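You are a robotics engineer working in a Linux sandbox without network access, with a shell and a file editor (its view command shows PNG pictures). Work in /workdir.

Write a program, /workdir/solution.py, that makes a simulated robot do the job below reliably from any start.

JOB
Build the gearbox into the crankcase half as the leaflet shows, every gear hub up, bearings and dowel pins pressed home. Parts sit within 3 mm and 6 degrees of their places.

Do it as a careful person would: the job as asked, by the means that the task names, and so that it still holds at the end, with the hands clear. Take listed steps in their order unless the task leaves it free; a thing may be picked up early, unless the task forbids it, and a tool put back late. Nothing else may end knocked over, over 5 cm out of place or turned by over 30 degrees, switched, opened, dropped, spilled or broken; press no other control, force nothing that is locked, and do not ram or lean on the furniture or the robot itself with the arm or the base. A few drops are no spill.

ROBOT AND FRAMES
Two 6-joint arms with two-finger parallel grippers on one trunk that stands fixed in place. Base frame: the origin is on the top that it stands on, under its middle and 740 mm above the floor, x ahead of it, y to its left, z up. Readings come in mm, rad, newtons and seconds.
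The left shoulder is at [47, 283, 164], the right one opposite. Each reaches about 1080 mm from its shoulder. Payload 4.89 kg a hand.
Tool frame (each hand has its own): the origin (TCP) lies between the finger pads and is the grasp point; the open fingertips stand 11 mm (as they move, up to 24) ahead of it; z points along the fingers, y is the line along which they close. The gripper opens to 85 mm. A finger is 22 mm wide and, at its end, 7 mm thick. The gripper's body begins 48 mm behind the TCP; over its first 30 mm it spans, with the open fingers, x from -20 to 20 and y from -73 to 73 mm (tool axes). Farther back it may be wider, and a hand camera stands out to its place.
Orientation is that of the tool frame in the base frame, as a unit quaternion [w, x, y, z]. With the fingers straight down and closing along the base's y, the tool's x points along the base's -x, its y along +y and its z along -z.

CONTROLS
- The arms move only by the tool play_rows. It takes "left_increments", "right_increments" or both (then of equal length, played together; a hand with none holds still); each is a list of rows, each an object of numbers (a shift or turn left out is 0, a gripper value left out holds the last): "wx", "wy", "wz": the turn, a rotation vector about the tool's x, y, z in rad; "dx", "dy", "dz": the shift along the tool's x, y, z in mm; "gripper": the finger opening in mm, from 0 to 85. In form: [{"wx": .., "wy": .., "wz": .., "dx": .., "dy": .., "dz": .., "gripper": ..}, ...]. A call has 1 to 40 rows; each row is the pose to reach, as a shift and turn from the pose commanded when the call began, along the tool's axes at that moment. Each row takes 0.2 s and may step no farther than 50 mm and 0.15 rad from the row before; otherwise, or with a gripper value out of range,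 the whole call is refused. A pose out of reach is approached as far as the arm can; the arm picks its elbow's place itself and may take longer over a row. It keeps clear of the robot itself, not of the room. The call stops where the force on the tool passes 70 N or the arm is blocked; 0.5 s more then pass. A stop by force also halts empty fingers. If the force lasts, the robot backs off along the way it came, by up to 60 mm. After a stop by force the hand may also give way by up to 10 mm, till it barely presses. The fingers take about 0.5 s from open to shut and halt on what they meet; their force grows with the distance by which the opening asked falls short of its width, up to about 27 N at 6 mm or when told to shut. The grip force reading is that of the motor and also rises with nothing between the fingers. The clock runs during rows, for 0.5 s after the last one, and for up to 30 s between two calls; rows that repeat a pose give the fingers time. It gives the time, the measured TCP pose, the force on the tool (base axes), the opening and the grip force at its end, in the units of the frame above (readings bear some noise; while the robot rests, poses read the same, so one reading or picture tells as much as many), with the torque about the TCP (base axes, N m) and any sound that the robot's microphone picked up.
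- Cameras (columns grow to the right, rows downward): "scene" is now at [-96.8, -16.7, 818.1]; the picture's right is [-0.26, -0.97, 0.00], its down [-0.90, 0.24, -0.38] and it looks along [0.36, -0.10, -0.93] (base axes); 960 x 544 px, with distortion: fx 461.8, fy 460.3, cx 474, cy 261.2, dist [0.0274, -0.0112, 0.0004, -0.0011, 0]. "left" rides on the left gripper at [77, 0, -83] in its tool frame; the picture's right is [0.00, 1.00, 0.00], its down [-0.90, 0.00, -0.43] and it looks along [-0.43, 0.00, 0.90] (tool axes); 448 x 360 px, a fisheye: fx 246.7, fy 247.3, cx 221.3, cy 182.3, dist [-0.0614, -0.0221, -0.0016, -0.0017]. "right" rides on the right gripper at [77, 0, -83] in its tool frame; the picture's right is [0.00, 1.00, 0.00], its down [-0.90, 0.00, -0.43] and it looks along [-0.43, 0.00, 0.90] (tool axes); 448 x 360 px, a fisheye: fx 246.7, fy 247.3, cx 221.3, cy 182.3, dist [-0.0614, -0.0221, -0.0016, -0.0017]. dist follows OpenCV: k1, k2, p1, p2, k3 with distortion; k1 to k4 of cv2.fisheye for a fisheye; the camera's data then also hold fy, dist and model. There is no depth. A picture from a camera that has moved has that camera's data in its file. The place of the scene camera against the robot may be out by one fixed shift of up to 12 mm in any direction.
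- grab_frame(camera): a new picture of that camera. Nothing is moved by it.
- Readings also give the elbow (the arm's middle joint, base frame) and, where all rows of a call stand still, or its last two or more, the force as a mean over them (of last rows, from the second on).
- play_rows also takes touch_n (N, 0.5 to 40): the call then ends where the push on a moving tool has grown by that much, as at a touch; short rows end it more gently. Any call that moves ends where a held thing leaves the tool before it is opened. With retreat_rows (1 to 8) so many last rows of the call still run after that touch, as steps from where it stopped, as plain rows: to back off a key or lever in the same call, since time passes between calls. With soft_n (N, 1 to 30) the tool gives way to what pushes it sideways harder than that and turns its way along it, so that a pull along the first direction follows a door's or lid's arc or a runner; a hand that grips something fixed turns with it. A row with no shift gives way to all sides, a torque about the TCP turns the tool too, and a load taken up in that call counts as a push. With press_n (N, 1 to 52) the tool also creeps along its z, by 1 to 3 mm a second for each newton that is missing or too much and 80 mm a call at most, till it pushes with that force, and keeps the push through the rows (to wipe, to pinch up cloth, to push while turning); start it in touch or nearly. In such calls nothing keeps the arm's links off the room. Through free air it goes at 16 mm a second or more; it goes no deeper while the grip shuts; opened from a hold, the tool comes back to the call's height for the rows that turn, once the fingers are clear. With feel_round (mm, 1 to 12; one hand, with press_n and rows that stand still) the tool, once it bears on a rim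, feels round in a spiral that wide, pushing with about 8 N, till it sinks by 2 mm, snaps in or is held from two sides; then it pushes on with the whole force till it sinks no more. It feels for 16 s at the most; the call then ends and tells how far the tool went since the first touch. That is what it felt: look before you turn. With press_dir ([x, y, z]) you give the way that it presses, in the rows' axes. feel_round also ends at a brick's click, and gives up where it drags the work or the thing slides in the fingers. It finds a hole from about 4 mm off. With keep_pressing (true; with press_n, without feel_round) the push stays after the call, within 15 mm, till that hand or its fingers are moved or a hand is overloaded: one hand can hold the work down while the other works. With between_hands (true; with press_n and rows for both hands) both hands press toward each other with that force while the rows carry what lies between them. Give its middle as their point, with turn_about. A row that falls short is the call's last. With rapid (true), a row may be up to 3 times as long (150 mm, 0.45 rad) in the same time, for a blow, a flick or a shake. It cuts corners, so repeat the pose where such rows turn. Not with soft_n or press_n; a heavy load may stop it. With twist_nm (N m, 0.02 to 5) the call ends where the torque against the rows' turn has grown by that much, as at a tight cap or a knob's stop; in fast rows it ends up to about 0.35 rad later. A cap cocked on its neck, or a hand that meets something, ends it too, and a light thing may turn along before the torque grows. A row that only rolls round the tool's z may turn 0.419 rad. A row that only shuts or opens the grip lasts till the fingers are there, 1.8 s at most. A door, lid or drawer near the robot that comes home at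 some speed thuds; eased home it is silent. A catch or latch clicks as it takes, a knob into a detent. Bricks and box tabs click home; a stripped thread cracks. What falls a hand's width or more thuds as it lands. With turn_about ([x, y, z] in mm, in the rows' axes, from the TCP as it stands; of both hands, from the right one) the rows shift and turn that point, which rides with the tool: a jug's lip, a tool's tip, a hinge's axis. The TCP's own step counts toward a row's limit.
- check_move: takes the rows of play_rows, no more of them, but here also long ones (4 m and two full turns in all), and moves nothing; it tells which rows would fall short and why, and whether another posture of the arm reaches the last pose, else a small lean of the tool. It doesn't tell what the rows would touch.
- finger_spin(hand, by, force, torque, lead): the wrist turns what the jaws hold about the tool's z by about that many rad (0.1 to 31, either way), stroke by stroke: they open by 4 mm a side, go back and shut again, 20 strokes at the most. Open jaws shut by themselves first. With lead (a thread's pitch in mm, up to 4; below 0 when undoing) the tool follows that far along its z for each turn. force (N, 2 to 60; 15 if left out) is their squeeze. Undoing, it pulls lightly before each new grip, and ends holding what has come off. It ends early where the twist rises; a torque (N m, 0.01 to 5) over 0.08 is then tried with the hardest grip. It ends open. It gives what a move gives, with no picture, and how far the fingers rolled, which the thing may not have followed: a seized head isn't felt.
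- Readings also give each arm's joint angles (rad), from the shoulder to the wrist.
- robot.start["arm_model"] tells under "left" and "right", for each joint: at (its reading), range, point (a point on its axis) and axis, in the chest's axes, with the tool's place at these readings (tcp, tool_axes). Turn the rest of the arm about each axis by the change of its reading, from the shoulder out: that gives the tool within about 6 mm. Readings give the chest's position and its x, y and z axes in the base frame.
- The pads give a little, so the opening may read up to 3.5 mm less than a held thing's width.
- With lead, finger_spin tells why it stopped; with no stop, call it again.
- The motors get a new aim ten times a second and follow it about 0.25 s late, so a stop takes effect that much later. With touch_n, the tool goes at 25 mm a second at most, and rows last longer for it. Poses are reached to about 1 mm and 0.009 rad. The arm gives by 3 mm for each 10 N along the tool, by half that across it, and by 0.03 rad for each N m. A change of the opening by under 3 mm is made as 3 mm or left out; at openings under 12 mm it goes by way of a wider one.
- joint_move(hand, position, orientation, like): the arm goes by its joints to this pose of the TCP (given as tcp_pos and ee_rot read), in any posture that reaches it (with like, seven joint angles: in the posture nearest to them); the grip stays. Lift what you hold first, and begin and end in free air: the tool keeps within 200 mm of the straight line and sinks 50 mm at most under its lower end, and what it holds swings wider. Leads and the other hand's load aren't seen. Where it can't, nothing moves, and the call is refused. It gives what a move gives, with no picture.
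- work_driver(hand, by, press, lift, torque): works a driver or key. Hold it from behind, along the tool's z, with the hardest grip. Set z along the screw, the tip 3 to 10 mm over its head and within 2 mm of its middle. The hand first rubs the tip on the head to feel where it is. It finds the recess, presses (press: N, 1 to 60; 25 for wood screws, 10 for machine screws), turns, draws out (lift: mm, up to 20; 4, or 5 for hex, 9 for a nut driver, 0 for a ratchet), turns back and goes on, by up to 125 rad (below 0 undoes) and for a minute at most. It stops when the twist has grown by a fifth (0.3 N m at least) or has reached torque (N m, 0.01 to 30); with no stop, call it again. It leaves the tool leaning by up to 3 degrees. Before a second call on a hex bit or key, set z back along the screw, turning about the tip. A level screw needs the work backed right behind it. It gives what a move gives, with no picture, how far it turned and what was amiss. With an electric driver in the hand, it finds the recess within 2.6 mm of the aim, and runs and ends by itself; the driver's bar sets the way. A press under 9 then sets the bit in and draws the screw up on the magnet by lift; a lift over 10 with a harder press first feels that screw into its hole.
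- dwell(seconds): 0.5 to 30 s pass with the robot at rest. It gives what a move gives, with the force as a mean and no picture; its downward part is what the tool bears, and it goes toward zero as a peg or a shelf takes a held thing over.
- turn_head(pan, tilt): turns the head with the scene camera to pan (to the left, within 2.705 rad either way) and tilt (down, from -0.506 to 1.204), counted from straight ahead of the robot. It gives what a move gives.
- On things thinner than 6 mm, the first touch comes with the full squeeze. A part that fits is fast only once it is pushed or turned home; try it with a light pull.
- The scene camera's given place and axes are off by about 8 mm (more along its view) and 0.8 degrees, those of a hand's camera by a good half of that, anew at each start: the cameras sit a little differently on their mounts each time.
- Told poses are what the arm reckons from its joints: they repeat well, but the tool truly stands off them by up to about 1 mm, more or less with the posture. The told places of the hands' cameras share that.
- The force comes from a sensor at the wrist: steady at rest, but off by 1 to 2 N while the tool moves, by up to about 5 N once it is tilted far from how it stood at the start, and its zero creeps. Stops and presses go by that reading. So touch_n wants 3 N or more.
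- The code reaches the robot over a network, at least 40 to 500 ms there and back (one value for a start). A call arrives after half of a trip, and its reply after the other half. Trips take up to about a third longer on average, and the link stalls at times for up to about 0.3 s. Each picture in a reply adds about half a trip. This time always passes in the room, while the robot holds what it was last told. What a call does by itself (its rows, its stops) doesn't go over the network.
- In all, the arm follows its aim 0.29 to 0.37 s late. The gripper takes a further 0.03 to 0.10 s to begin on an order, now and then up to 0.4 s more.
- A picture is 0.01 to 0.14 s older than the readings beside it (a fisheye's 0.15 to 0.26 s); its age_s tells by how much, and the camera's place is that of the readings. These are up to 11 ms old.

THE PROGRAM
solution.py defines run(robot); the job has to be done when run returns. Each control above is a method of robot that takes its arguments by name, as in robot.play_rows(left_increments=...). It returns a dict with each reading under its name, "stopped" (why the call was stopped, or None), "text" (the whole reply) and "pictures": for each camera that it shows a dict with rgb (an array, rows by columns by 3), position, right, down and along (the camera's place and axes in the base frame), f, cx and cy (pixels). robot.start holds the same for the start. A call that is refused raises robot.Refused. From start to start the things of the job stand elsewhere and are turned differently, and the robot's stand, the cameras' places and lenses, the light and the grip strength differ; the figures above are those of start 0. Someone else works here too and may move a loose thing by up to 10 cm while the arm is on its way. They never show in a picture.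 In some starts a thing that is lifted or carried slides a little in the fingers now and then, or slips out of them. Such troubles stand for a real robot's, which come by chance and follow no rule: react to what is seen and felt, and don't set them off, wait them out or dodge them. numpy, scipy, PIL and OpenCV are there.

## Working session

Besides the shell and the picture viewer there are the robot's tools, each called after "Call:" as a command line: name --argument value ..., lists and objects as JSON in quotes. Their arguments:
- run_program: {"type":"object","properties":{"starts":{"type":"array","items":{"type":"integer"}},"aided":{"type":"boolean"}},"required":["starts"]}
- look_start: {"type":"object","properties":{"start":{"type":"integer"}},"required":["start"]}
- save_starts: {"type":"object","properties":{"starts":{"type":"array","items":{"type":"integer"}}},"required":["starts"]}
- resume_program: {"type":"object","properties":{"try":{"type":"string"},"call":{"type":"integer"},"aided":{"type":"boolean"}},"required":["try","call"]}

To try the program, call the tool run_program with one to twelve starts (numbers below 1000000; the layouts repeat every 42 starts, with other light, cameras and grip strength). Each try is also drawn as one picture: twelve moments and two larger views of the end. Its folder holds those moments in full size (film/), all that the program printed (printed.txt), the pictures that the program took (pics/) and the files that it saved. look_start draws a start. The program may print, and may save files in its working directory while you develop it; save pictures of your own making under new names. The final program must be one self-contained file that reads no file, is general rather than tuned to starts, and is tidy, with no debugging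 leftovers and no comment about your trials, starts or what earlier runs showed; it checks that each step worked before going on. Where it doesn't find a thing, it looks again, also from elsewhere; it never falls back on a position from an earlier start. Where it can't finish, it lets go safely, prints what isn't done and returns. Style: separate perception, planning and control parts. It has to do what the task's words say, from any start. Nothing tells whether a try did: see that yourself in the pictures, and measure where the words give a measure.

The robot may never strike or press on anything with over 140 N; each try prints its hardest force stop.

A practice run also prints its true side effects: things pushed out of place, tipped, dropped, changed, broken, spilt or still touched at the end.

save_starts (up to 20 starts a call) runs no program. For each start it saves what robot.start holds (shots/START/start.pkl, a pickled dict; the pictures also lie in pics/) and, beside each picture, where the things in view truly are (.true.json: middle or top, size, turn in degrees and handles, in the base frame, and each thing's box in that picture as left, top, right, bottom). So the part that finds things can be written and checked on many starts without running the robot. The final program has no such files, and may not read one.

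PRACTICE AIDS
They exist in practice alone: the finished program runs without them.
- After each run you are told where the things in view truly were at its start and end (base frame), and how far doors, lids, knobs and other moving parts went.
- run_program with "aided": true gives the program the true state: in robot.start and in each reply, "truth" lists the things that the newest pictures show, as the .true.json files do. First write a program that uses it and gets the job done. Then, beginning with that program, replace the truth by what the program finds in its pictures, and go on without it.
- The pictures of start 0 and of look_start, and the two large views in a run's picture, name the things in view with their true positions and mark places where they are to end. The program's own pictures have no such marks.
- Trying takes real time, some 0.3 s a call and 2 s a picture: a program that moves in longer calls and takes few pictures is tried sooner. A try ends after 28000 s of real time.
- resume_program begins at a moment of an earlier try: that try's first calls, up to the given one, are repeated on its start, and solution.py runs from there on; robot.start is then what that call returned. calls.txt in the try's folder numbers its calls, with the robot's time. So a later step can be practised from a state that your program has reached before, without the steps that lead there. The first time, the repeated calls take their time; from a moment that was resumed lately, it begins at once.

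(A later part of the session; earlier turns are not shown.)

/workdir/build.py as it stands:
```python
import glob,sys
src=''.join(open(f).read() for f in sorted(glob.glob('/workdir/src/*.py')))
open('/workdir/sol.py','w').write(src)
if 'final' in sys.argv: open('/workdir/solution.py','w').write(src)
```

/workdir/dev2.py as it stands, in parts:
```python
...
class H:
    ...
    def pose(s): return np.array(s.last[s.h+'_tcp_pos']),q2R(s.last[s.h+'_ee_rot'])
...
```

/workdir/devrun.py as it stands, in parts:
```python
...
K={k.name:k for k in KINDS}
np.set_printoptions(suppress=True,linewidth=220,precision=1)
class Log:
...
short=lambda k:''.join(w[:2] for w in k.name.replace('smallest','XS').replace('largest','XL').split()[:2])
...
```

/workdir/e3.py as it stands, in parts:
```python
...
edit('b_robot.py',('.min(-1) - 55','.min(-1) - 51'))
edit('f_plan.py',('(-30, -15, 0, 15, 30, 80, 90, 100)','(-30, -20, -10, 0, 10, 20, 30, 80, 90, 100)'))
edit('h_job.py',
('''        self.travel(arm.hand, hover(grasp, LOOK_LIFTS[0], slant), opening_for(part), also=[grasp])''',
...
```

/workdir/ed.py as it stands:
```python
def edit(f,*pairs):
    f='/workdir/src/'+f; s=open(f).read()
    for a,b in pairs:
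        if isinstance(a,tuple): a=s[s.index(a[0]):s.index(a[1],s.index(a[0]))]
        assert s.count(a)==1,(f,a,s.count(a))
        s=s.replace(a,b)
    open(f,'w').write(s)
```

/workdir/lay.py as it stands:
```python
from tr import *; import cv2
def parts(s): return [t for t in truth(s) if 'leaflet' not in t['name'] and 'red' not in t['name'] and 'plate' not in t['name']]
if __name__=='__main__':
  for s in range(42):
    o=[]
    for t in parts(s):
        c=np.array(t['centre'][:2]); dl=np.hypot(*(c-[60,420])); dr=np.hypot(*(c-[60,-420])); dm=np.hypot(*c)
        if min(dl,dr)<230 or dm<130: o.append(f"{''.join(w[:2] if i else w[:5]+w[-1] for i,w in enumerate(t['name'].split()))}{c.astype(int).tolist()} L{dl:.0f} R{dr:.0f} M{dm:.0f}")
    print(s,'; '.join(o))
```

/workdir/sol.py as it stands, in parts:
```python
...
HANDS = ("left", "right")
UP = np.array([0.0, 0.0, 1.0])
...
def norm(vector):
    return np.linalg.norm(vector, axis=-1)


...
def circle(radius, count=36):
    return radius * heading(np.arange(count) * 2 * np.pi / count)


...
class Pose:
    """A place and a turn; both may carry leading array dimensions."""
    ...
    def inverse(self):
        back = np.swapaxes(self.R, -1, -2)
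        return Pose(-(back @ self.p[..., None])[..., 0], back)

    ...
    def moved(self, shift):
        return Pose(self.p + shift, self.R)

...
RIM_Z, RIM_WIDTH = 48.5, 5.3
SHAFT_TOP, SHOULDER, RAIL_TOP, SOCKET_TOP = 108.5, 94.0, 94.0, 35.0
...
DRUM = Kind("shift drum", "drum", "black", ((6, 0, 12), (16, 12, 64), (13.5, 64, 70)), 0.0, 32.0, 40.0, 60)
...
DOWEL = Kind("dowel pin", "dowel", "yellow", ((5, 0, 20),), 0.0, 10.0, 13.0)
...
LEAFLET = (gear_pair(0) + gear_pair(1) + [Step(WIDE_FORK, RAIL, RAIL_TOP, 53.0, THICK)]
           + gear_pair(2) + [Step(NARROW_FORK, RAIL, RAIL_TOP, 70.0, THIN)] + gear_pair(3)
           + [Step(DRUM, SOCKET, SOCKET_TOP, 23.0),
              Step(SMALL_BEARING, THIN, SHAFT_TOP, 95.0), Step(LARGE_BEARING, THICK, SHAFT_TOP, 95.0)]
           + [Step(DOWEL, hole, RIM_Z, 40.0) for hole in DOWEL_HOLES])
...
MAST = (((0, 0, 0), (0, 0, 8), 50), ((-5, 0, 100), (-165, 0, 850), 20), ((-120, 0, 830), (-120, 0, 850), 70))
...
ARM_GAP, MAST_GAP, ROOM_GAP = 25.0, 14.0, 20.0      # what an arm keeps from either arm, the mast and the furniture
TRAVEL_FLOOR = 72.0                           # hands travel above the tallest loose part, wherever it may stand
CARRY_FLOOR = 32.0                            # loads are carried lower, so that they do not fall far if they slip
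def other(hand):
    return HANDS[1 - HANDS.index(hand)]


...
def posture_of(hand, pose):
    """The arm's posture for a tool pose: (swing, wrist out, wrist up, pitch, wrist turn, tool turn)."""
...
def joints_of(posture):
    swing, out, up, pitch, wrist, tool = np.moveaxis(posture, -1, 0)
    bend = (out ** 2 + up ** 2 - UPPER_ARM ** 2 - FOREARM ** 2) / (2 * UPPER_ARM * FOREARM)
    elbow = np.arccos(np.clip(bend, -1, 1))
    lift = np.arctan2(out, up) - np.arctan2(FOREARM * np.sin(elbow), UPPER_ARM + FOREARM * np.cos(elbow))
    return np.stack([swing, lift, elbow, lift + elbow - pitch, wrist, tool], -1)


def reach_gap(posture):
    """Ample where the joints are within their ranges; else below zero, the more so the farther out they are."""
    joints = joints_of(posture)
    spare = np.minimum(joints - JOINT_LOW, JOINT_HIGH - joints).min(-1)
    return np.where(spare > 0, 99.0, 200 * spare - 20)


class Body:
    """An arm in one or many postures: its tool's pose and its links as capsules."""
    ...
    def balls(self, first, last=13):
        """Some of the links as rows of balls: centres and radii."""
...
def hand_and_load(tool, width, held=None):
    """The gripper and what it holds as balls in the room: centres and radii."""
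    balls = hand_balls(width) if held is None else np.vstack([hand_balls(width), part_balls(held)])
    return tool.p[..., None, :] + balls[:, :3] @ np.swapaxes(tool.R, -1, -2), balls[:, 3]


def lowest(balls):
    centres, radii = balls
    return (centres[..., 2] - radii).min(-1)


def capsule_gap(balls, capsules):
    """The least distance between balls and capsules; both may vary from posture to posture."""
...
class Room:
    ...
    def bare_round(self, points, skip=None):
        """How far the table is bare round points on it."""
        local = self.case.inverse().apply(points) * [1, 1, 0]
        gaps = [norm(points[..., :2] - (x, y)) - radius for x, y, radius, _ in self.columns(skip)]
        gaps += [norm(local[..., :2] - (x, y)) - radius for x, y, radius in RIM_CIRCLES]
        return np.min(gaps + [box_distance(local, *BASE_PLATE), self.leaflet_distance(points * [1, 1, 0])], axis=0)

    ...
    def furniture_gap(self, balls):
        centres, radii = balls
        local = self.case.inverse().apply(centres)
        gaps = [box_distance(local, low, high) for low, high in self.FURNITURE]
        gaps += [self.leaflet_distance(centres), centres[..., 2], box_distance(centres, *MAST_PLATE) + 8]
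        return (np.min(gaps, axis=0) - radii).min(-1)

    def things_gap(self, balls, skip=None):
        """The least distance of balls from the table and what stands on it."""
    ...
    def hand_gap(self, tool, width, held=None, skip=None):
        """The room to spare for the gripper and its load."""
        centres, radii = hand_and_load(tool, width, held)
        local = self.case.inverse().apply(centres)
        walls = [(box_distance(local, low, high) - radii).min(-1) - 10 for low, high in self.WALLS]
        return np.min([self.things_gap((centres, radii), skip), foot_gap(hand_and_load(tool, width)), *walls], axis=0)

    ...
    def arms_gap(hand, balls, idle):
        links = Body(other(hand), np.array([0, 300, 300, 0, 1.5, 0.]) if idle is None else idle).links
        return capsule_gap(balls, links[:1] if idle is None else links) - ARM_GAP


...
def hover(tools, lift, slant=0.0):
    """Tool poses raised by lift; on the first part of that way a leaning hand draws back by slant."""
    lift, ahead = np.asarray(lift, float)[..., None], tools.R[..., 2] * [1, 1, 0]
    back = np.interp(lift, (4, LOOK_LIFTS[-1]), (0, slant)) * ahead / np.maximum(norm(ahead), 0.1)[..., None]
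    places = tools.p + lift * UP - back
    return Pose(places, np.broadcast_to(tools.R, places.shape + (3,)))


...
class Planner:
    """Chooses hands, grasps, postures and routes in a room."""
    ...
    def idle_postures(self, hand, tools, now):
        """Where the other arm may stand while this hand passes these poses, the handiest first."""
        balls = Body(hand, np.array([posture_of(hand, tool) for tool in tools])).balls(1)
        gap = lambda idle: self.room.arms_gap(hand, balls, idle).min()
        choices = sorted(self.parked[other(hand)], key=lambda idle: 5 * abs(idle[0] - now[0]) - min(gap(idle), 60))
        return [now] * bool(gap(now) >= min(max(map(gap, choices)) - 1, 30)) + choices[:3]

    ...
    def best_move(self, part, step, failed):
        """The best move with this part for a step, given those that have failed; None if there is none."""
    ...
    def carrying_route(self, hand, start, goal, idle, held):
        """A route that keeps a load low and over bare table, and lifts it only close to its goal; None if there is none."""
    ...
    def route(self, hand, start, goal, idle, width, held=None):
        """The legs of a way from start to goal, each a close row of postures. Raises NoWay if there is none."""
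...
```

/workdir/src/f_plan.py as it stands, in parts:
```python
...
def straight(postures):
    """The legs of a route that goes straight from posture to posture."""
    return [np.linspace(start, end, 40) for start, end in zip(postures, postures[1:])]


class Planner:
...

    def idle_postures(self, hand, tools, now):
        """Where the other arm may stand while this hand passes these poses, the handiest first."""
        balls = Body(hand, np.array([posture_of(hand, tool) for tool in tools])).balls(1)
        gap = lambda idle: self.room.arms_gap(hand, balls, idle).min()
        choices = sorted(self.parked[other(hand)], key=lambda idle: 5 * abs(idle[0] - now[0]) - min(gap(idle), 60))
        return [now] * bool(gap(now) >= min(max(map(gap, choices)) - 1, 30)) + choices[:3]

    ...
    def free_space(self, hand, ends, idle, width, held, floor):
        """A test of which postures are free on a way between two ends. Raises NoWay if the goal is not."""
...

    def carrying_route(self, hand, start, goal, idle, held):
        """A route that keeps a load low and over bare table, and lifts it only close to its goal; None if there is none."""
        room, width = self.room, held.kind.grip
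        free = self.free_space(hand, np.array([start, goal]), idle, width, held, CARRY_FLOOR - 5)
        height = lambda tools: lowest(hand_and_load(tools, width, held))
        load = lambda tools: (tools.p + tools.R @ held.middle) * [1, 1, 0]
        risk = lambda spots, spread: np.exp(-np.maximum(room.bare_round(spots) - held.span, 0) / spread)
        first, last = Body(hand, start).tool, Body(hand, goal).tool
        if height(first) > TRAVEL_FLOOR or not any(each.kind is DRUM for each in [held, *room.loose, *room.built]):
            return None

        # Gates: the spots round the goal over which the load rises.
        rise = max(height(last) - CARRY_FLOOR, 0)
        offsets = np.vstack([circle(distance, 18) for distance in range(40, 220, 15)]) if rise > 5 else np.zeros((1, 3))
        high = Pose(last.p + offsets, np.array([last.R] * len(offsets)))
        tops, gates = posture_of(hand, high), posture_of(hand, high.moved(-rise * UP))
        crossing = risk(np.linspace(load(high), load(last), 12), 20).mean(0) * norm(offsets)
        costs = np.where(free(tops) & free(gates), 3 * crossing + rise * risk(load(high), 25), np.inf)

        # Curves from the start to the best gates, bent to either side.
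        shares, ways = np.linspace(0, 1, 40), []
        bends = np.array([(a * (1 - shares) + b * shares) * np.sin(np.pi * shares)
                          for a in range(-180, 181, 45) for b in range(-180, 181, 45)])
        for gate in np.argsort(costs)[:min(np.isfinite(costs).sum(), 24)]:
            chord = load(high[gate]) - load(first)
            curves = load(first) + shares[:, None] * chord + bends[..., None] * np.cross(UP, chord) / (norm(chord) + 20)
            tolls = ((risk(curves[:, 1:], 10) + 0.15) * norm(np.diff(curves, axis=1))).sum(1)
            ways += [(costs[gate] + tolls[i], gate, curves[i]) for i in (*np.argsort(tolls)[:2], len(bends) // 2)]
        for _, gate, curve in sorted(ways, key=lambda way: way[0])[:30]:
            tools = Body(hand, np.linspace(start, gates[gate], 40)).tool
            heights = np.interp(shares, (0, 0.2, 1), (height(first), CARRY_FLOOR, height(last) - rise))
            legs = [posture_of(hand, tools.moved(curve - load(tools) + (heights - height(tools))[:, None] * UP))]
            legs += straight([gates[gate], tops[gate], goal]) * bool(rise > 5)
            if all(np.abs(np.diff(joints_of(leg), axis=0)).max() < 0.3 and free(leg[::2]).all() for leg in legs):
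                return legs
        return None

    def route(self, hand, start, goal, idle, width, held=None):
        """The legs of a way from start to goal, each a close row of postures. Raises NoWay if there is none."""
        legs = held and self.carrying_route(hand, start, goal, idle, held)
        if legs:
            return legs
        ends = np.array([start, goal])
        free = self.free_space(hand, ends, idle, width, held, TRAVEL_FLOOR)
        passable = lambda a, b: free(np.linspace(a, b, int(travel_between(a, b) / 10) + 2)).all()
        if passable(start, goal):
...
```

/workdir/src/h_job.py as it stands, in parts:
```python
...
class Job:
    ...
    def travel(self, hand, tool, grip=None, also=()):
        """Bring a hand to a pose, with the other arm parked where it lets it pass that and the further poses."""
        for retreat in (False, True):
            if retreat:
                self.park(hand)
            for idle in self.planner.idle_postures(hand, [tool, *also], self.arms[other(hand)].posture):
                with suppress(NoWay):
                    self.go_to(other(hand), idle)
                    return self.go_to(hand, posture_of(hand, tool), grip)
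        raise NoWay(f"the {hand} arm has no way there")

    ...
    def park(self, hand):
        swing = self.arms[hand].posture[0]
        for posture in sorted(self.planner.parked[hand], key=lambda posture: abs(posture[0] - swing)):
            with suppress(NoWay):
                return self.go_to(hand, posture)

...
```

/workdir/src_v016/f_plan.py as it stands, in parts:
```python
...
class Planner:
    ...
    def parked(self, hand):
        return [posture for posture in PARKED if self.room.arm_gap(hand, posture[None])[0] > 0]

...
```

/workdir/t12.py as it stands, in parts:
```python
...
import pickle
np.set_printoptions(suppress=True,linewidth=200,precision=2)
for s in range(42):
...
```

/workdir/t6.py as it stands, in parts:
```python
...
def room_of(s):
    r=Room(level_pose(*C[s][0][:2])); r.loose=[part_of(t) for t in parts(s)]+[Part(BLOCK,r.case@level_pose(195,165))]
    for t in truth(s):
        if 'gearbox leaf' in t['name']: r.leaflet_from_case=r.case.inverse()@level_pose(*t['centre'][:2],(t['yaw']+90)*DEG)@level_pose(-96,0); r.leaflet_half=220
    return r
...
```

View /workdir/v/a.png

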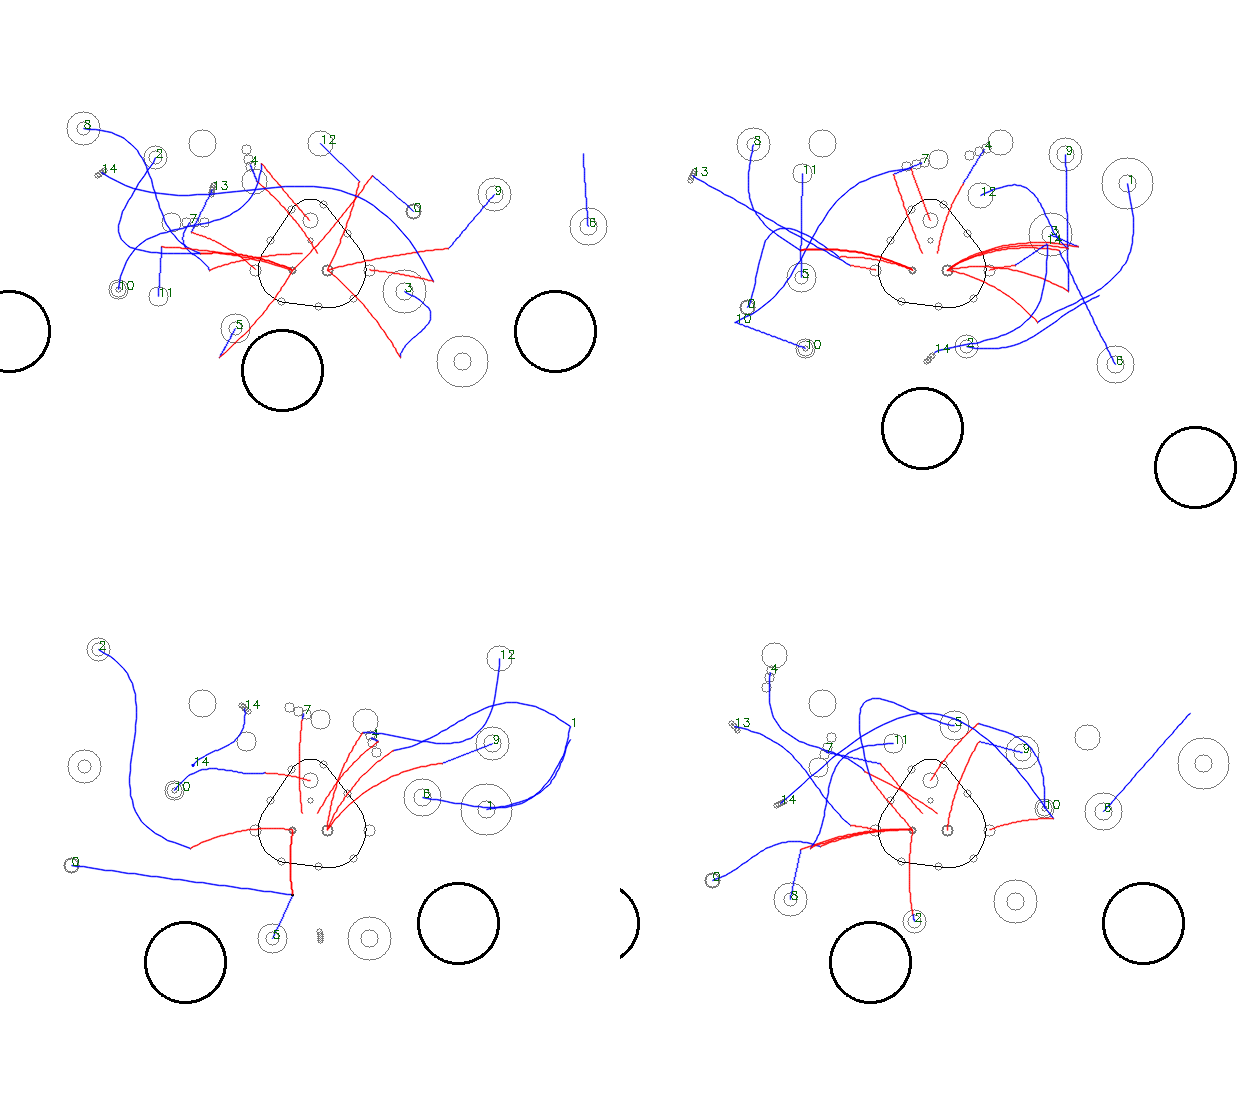

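```bash
cd /workdir; cat > t17.py <<'EOF'
from t6 import *
import sol
def why(P,hand,leg,idle,held):
    r=P.room; b=Body(hand,leg); far,wr=b.balls(5),b.balls(1,7)
    g=dict(reach=reach_gap(leg),self1=capsule_gap(far,b.links[:3])-ARM_GAP,self2=capsule_gap(b.balls(4,5),b.links[:2])-ARM_GAP,self3=capsule_gap(b.balls(8),b.links[4:5])-ARM_GAP,mast=capsule_gap(b.balls(1),MAST)-MAST_GAP,
      furn=r.furniture_gap(wr)-ROOM_GAP,furn2=r.furniture_gap(b.balls(7,10))-4,th=r.things_gap(b.balls(2,7))-15,oth=r.arms_gap(hand,b.balls(1),idle),hand=r.hand_gap(b.tool,held.kind.grip,held)-12)
    return {k:(round(v.min()),int(v.argmin())) for k,v in g.items() if v.min()<0}
for s,ns in ((0,(1,6)),(26,(1,3,12)),(10,(8,11,13))):
    r=room_of(s); P=Planner(r); P.hands=list(HANDS)
    for n,st in enumerate(LEAFLET):
        ps=[p for p in r.loose if p.kind is st.kind]
        if n not in ns: r.loose.remove(ps[0]); r.built.append(st); continue
        for _ in range(2):
            p,m=min(((p,P.best_move(p,st,[])) for p in ps),key=lambda c:c[1].cost if c[1] else 1e9); r.loose.remove(p)
            start=posture_of(m.hand,hover(m.grasp,CARRY_FLOOR,m.slant)); end=m.goal@m.held.pose.inverse()
            tool=end.moved(((RIM_Z if st.kind is DOWEL else SHAFT_TOP)+12-m.goal.p[2] if m.fits else CARRY_FLOOR)*UP); goal=posture_of(m.hand,tool)
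            idle=P.idle_postures(m.hand,[tool,end,m.grasp],P.parked[other(m.hand)][1])[0]
            legs=P.carrying_route(m.hand,start,goal,idle,m.held)
            if not legs:
                low=np.linspace(start,goal,20); low[:,2]=start[2]
                print(s,short(st.kind),m.hand,m.fits,'start',start.round(2),'goal',goal.round(2),why(P,m.hand,low,idle,m.held),'ends',why(P,m.hand,np.array([start,goal]),idle,m.held))
                print('     general',[l[-1].round(2) for l in P.route(m.hand,start,goal,idle,st.kind.grip,m.held)])
            if m.fits: break
            p.pose=m.goal; r.loose.append(p); ps=[p]
        r.built.append(st)
EOF
sed -i 's/precision=1/precision=2/' devrun.py; time python t17.py; sed -i 's/precision=2/precision=1/' devrun.py
```

```text
0 XLsi left True start [  1.44 585.54 143.74   0.     1.57  -0.28] goal [  1.11 379.13 232.24  -0.     1.57   2.33] {'oth': (-35, 6), 'hand': (-23, 16)} ends {}Traceback (most recent call last):
  File "/workdir/t17.py", line 22, in <module>
    print('     general',[l[-1].round(2) for l in P.route(m.hand,start,goal,idle,st.kind.grip,m.held)])
                                                  ~~~~~~~^^^^^^^^^^^^^^^^^^^^^^^^^^^^^^^^^^^^^^^^^^^^
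  File "/workdir/sol.py", line 1530, in route
    raise NoWay(f"the {hand} arm has no way there")
sol.NoWay: the left arm has no way there

real	0m7.879s
user	0m7.982s
sys	0m0.064s
```

```bash
cd /workdir; python - <<'EOF'
from ed import edit
edit('f_plan.py',
(("    def idle_postures(","        choices = sorted(self.parked"),'''    def idle_postures(self, hand, tools, now, start=None):
        """Where the other arm may stand while this hand passes these poses, the handiest first.

        Given the posture that the hand starts from, the straight way there is kept clear too, if that can be.
        """
        postures = np.array([posture_of(hand, tool) for tool in tools])
        balls = Body(hand, postures).balls(1)
        way = Body(hand, np.linspace(postures[0] if start is None else start, postures[0], 8)).balls(1)
        gap = lambda idle: min(self.room.arms_gap(hand, balls, idle).min(),
                               20 + 0.3 * self.room.arms_gap(hand, way, idle).min() if start is not None else np.inf)
'''))
edit('h_job.py',
("""        for retreat in (False, True):
            if retreat:
                self.park(hand)
            for idle in self.planner.idle_postures(hand, [tool, *also], self.arms[other(hand)].posture):
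""","""        arm, idler = self.arms[hand], self.arms[other(hand)]
        for retreat in (False, True):
            if retreat:
                self.park(hand)
            for idle in self.planner.idle_postures(hand, [tool, *also], idler.posture, arm.held and arm.posture):
"""))
EOF
python build.py; sed -i 's/idle=P.idle_postures(m.hand,\[tool,end,m.grasp\],P.parked\[other(m.hand)\]\[1\])\[0\]/idle=P.idle_postures(m.hand,[tool,end],P.parked[other(m.hand)][1],start)[0]/' t16.py t17.py; sed -i '/general/d' t17.py;  sed -i 's/precision=1/precision=2/' devrun.py; time python t17.py; sed -i 's/precision=2/precision=1/' devrun.py
```

```text
0 smsi right True start [ -0.66 143.4  143.74   0.     1.57   1.35] goal [  0.93 238.52 232.24   0.     1.57  -0.12] {'hand': (-33, 18)} ends {}
26 XLsi right True start [ -0.9  126.29 143.74   0.     1.57  -2.29] goal [  0.71 206.23 232.24   0.     1.57  -0.51] {'hand': (-26, 18)} ends {}
26 lasi right False start [  0.83 102.01 154.77   0.13   1.69  -0.71] goal [ -0.52 197.99 133.22  -0.08   1.72  -2.08] {'hand': (-26, 6)} ends {}
26 lasi right True start [ -0.63 204.   143.74   0.     1.57  -2.19] goal [  0.71 206.23 232.24  -0.     1.57  -0.51] {'hand': (-28, 17)} ends {}
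26 laba right True start [ -0.17 166.9  135.19   0.     1.57  -0.45] goal [  0.71 206.23 223.69   0.     1.57  -0.51] {'hand': (-43, 18)} ends {}
10 XLbl right True start [  0.95 508.74 144.26   0.     1.57  -2.31] goal [  0.58 159.77 232.76   0.     1.57   0.58] {'hand': (-34, 18)} ends {}
10 smba right True start [  0.54 308.31 136.07   0.     1.57   2.78] goal [  0.58 159.77 224.57   0.     1.57   0.58] {'hand': (-39, 18)} ends {}
10 dopi right True start [  1.89 153.27  87.98   0.23   2.33  -1.25] goal [  1.03 430.45 159.6    0.71   1.94   2.74] {'mast': (-64, 10), 'furn2': (-13, 15), 'hand': (-37, 15)} ends {}
real	0m28.259s
user	0m28.314s
sys	0m0.540s
```

```bash
cd /workdir; python - <<'EOF'
from ed import edit
edit('f_plan.py',
(("    def carrying_route(","    def route(self"),'''    def carrying_route(self, hand, start, goal, idle, held):
        """A route on which a load stays low, over bare table, and rises only close to its goal; None if there is none."""
        room, width = self.room, held.kind.grip
        free = self.free_space(hand, np.array([start, goal]), idle, width, held, CARRY_FLOOR - 5)
        height = lambda tools: lowest(hand_and_load(tools, width, held))
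        load = lambda tools: (tools.p + tools.R @ held.middle) * [1, 1, 0]
        risk = lambda spots, spread: np.exp(-np.maximum(room.bare_round(spots) - held.span, 0) / spread)
        first, last = Body(hand, start).tool, Body(hand, goal).tool
        if height(first) > TRAVEL_FLOOR or not any(each.kind is DRUM for each in [held, *room.loose, *room.built]):
            return None

        # Gates are spots round the goal where the load may rise.
        rise = (height(last) - CARRY_FLOOR) * (height(last) > CARRY_FLOOR + 10)
        offsets = np.vstack([circle(distance, 18) for distance in range(40, 240, 15)]) if rise else np.zeros((1, 3))
        high = Pose(last.p + offsets, np.array([last.R] * len(offsets)))
        tops, gates = posture_of(hand, high), posture_of(hand, high.moved(-rise * UP))
        usable = np.flatnonzero(free(tops) & free(gates))
        spots = load(high)[usable]
        crossing = (risk(np.linspace(spots, load(last), 12), 20).mean(0) + 0.1) * norm(offsets[usable])

        # Curves lead from the start to each gate, bent to either side.
        shares = np.linspace(0, 1, 24)
        bends = np.array([(a * (1 - shares) + b * shares) * np.sin(np.pi * shares)
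                          for a in range(-150, 151, 50) for b in range(-150, 151, 50)])[..., None]
        chords = (spots - load(first))[:, None, None]
        curves = load(first) + shares[:, None] * chords + bends * np.cross(UP, chords) / (norm(chords)[..., None] + 20)
        costs = ((risk(curves[:, :, 1:], 10) + 0.15) * norm(np.diff(curves, axis=2))).sum(2)
        costs += (2 * crossing + 0.5 * rise * risk(spots, 25))[:, None]
        heights = np.interp(shares, (0, 0.2, 1), (height(first), CARRY_FLOOR, height(last) - rise))
        for _ in range(40 if len(usable) else 0):
            gate, bend = np.unravel_index(np.argmin(costs), costs.shape)
            tools = Body(hand, np.linspace(start, gates[usable[gate]], len(shares))).tool
            shifts = curves[gate, bend] - load(tools) + (heights - height(tools))[:, None] * UP
            low = posture_of(hand, tools.moved(shifts))
            ending = straight([low[-1], tops[usable[gate]], goal]) if rise else []
            bad = ~free(low) | (np.abs(np.diff(joints_of(low), axis=0, append=joints_of(low[-1:]))).max(1) > 0.5)
            if bad.any():
                costs += 100 * (norm(curves[:, :, 1:-1, None] - curves[gate, bend, bad]) < 20).any((2, 3))
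                costs[gate, bend] = np.inf
            elif all(free(leg[::2]).all() for leg in ending):
                return [low] + ending
            else:
                costs[gate] = np.inf
        return None

'''))
EOF
python build.py; (python t16.py 0 1 > o1.txt & python t16.py 10 26 29 38 > o2.txt; wait); cat o1.txt o2.txt
```

```text
0 0.6/0 0.5/0 0.7/0 0.5/0 0.4/0 0.4/0 s0.0/0 0.8/0 0.5/0 0.5/0 0.6/0 0.8/70 0.9/0 0.5/0 0.5/11 [dopi NONE 2.2]
1 0.4/0 0.4/0 s0.0/0 1.0/55 0.7/0 0.5/56 0.5/0 0.8/0 0.4/0 0.6/0 0.9/0 s0.0/0 0.5/0 0.4/0 0.6/0 0.4/0 s0.0/0 0.6/0
10 0.7/0 s0.0/0 0.9/148 0.8/0 [lasi s NONE 0.5] 0.9/79 0.4/0 0.4/0 s0.0/0 0.4/0 0.3/0 0.6/0 0.5/0 0.7/65 0.9/0 0.5/0 [dopi NONE 3.0] s0.0/0 s0.0/0
26 0.7/0 1.1/80 0.7/0 [lasi s NONE 0.5] 1.2/160 0.4/121 0.5/0 s0.0/0 0.9/0 0.4/26 0.4/0 0.4/0 0.5/0 0.5/0 0.7/0 0.5/0 0.3/0
29 0.7/0 0.8/204 s0.0/0 0.6/0 0.4/0 s0.0/0 0.5/0 0.5/16 0.6/0 0.3/0 0.4/25 0.5/0 0.7/0 s0.0/0 0.5/0 0.7/0 0.4/0 0.3/0
38 0.5/0 0.4/22 0.5/0 s0.0/85 0.5/0 s0.0/0 0.4/0 0.4/0 s0.0/0 0.6/0 0.3/0 0.5/0 0.5/0 0.5/0 s0.0/0 0.6/0 s0.0/0 1.0/0 0.4/0 1.4/0
```

View /workdir/v/a.png

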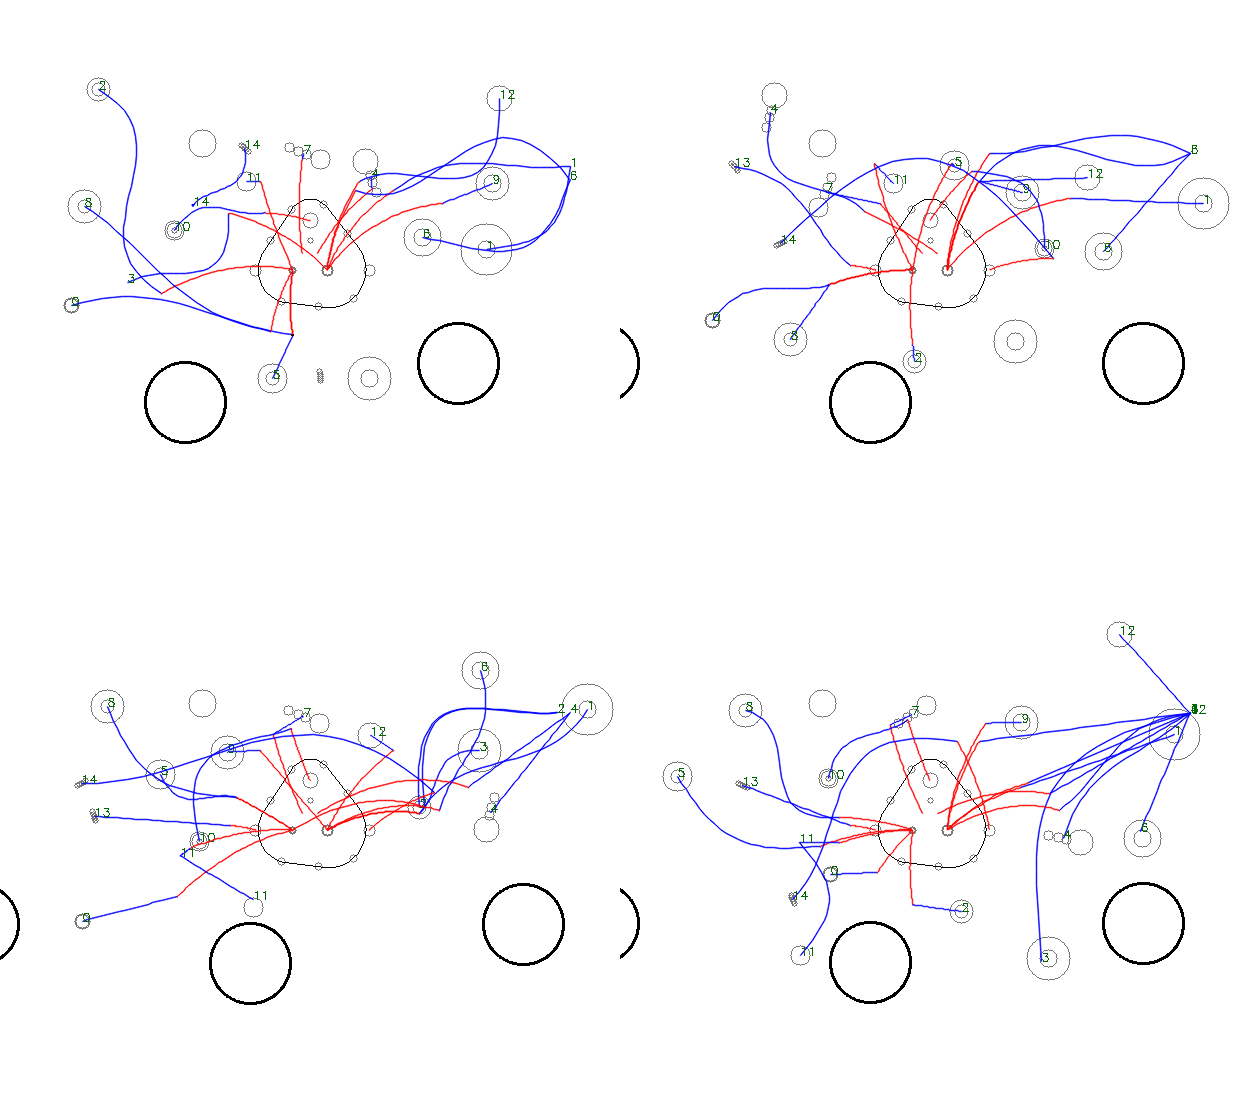

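```bash
cd /workdir && ls && wc -l src/*.py && cat solution.py && cat devrun.py
```

```text
__pycache__
a1.py
a10.py
a11.py
a12.py
a13.py
a14.py
a15.py
a16.py
a2.py
a3.py
a4.py
a5.py
a6.py
a7.py
a8.py
a9.py
b1.py
b2.py
b3.py
b4.py
ba.pkl
ba.py
build.py
cases.pkl
cases_old.pkl
crops.py
data.py
dev.py
dev2.py
devrun.py
drops.py
e1.py
e2.py
e3.py
ed.py
endview.py
keep_v1.py
kin0.py
lay.py
lg.sh
m1.py
m2.py
m3.py
m4.py
m5.py
mon.txt
mont.py
o1.txt
o2.txt
old_thread.py
pics
pics.py
runs
shots
sol.py
solution.py
src
src_v016
src_v029
start0
t1.py
t10.py
t11.py
t12.py
t13.py
t14.py
t15.py
t16.py
t17.py
t2.py
t3.py
t4.py
t5.py
t6.py
t7.py
t8.py
t9.py
tr.py
v
x1.py
x2.py
x3.py
   318 src/a_base.py
   316 src/b_robot.py
   202 src/c_picture.py
   275 src/d_parts.py
   443 src/f_plan.py
   223 src/g_control.py
   413 src/h_job.py
  2190 total
import sys; sys.path.insert(0,"/workdir")
from x3 import run
import sys; sys.path.insert(0,'/workdir')
import pickle,time,traceback,functools,os
from sol import *
import sol
K={k.name:k for k in KINDS}
np.set_printoptions(suppress=True,linewidth=220,precision=1)
class Log:
    "robot wrapper that keeps pictures with truth and readings"
    def __init__(s,robot,verbose=True):
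        s.r=robot; s.start=robot.start; s.Refused=robot.Refused; s.last=robot.start; s.shots=[]; s.truth={}; s.verbose=verbose; s.tag=''; s.n=0; s.events=[]; s.note(robot.start)
    def note(s,r):
        seen={}
        for t in r.get('truth') or []: seen.setdefault(t['name'],[]).append(t)
        for k,v in seen.items():
            if k!='dowel pin' or len(v)>=2 or k not in s.truth: s.truth[k]=v
        s.seen=seen
        for c,p in (r.get('pictures') or {}).items():
            s.shots.append(dict(cam=c,data=dict(p),truth=r.get('truth'),tag=s.tag,call=s.n,state={k:v for k,v in s.last.items() if k.startswith(('left_','right_'))}))
    def __getattr__(s,name):
        def f(**kw):
            r=getattr(s.r,name)(**kw); s.n+=1
            if 'left_tcp_pos' in r: s.last=r
            if r.get('pictures'): s.note(r)
            if name=='play_rows':
                h='left' if 'left_increments' in kw else 'right'; st=r['stopped'] or ''
                st='TOUCH' if 'as much as was asked' in st else st and '!!STOP '+st[:110]
                for k in r:
                    if 'out of reach' in k: st+=' !!SHORT '+str(r[k])[:110]
                if '!!' in st and 'left the tool' not in st: s.events.append((s.n,h,st,{k:v for k,v in r.items() if k.startswith(('left_','right_'))}))
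                print(f"      [{s.n}] {h[0]} n{len(kw[h+'_increments'])}{'t%g'%kw['touch_n'] if 'touch_n' in kw else ''}",r[h+'_tcp_pos'],'F',r[h+'_force'],'w',r[h+'_width'],'t',r['time'],st,r.get('heard') or '')
            elif name=='grab_frame': print(f"      [{s.n}] pic {kw['camera']} #{len(s.shots)-1}")
            return r
        return f
    def save(s,extra=None): pickle.dump((s.shots,extra),open('shots.pkl','wb')); pickle.dump(s.events,open('events.pkl','wb'))
def part_of(t):
    k=K[t['name']]; c=np.array(t['centre'],float); y=t['yaw']*DEG
    if 45<t['tilt']<135: return Part(k,lying_pose(k,c,y-90*DEG))
    if k.jaws: c=c-24.5*heading(y)
    return Part(k,level_pose(c[0],c[1],y))
short=lambda k:''.join(w[:2] for w in k.name.replace('smallest','XS').replace('largest','XL').split()[:2])
class Traced(Job):
    def err(s,p,fresh=False):
        ts=(s.robot.seen if fresh else s.robot.truth).get(p.kind.name,[])
        if not ts: return None,None
        t=min(ts,key=lambda t:norm(t['centre']-p.middle)); return t['centre']-p.middle,t
    def stock(s):
        o=[]
        for p in s.room.loose:
            e,t=s.err(p); o.append(f"{short(p.kind)}{'' if p.sure else '?'}{'L' if p.lying else ''}:{p.score:.2f}/{p.pixel:.1f}"+('' if e is None else f"/{norm(e[:2]):.0f}"+'!!!'*bool(norm(e[:2])>15)))
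        print('   stock',len(o),' '.join(o))
    def find_case(s):
        s.robot.tag='scene'; super().find_case(); print('   case',s.room.case.p,round(s.room.case.yaw/DEG),'leaflet',s.room.leaflet.p,s.room.leaflet_half)
    def calibrate_hand(s,h):
        s.robot.tag='cal'; o=super().calibrate_hand(h); print('   cal',h,len(o),s.arms[h].mount*[1,1,1,57,57,57],s.cases.get(h) and s.cases[h].p); return o
    def survey(s,*a):
        s.robot.tag='survey'; t=time.process_time(); super().survey(*a); s.stock(); print('   survey cpu',round(time.process_time()-t))
    def look_at(s,t): print('   look_at',t); return super().look_at(t)
    def choose(s,step,*a):
        t=time.process_time(); part,m=super().choose(step,*a)
        print(f"{step.kind.name}: {m.hand} {'fit' if m.fits else 'SHIFT'}{' slant'*(m.slant>0)} cost {m.cost:.1f} at {part.middle} drop {m.goal.p[2]-step.seat if m.fits else 0:.1f} tilt {np.arccos(-m.grasp.R[2,2].clip(-1,1))/DEG:.0f} cpu {time.process_time()-t:.0f} t {s.robot.last['time']}"); return part,m
    def home_in(s,arm,part,grasp,slant):
        s.robot.tag='look '+part.kind.name
        try: g=super().home_in(arm,part,grasp,slant)
        except Elsewhere: s.stock(); raise
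        e,t=s.err(part,True); print('   found',round(part.score,2),e,t and part.shows_yaw and round(wrap(part_of(t).yaw-part.yaw,np.pi)/DEG,1),'grasp z',round(grasp.p[2],1),'n',len(s.room.loose)); s.robot.tag='held '+part.kind.name; return g
    def carry_over(s,step,move):
        super().carry_over(step,move); arm=s.arms[move.hand]; sh=s.robot.shots[-1]['state']; w,x,y,z=sh[arm.hand+'_ee_rot']
        pose=Pose(np.array(sh[arm.hand+'_tcp_pos']),Rotation.from_quat([x,y,z,w]).as_matrix()); p=Part(step.kind,pose@arm.held.pose); e,t=s.err(p,True)
        print('   inhand',e,t and t['tilt'],t and step.kind.jaws and round(wrap(t['yaw']*DEG-p.yaw)/DEG))
    def lower(s,step,arm,end):
        n=s.robot.n; super().lower(step,arm,end); print('   lowered in',s.robot.n-n,'calls')
    def reach_top(s,step,arm):
        arm=super().reach_top(step,arm); print('   proud',round(arm.tips-step.top,1),arm.push); return arm
    def rework(s,*a): print('   !!REWORK'); return super().rework(*a)
    def do_step(s,step):
        super().do_step(step); s.dump(f'job_{len(s.room.built)}.pkl')
    def prepare(s): super().prepare(); s.dump('job_0.pkl')
    def dump(s,name='job.pkl',**more):
        r=s.robot; s.robot=None
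        for a in s.arms.values(): a.robot=None
        pickle.dump((s,more),open(name,'wb')); s.robot=r
        for a in s.arms.values(): a.robot=r
        print('dumped',name,'after call',r.n,'t',r.last['time'],'cpu',round(time.process_time()))
def load(name,r):
    j,more=pickle.load(open(name,'rb')); j.robot=r
    for a in j.arms.values(): a.robot=r
    for p in j.room.loose+[a.held for a in j.arms.values() if a.held]: p.kind=K[p.kind.name]
    j.room.built=LEAFLET[:len(j.room.built)]
    return j,more
def verdict(j):
    "truth at the end, from the head camera (aided runs only)"
    r=j.robot; r.truth={}; r.grab_frame(camera='scene'); bad=[]
    if not r.truth: return
    for st in LEAFLET:
        want=Part(st.kind,j.room.seat(st)); e,t=j.err(want)
        if e is None: bad.append(short(st.kind)+':unseen')
        elif norm(e[:2])>2.2 or abs(e[2])>0.6 or (t['tilt']>4 and not(st.kind is DOWEL and t['tilt']>176)) or st.kind.jaws and abs(wrap(t['yaw']*DEG-want.yaw))>3*DEG: bad.append(f"{short(st.kind)}:{e} {t['tilt']} {t['yaw']}")
    print('VERDICT','ok' if not bad else bad)
def logged(f):
    def run(robot):
        out=sys.stdout; sys.stdout=open('log.txt','w',buffering=1); r=Log(robot); extra=None
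        try: extra=f(r)
        except Exception: traceback.print_exc(file=sys.stdout); print('CRASH',file=out)
        r.save(extra); sys.stdout=out
    return run
@logged
def full(r):
    made=[]
    def make(robot): made.append(Traced(robot)); return made[0]
    sol.Job=make; sol.run(r)
    if made[0].room: verdict(made[0])
```

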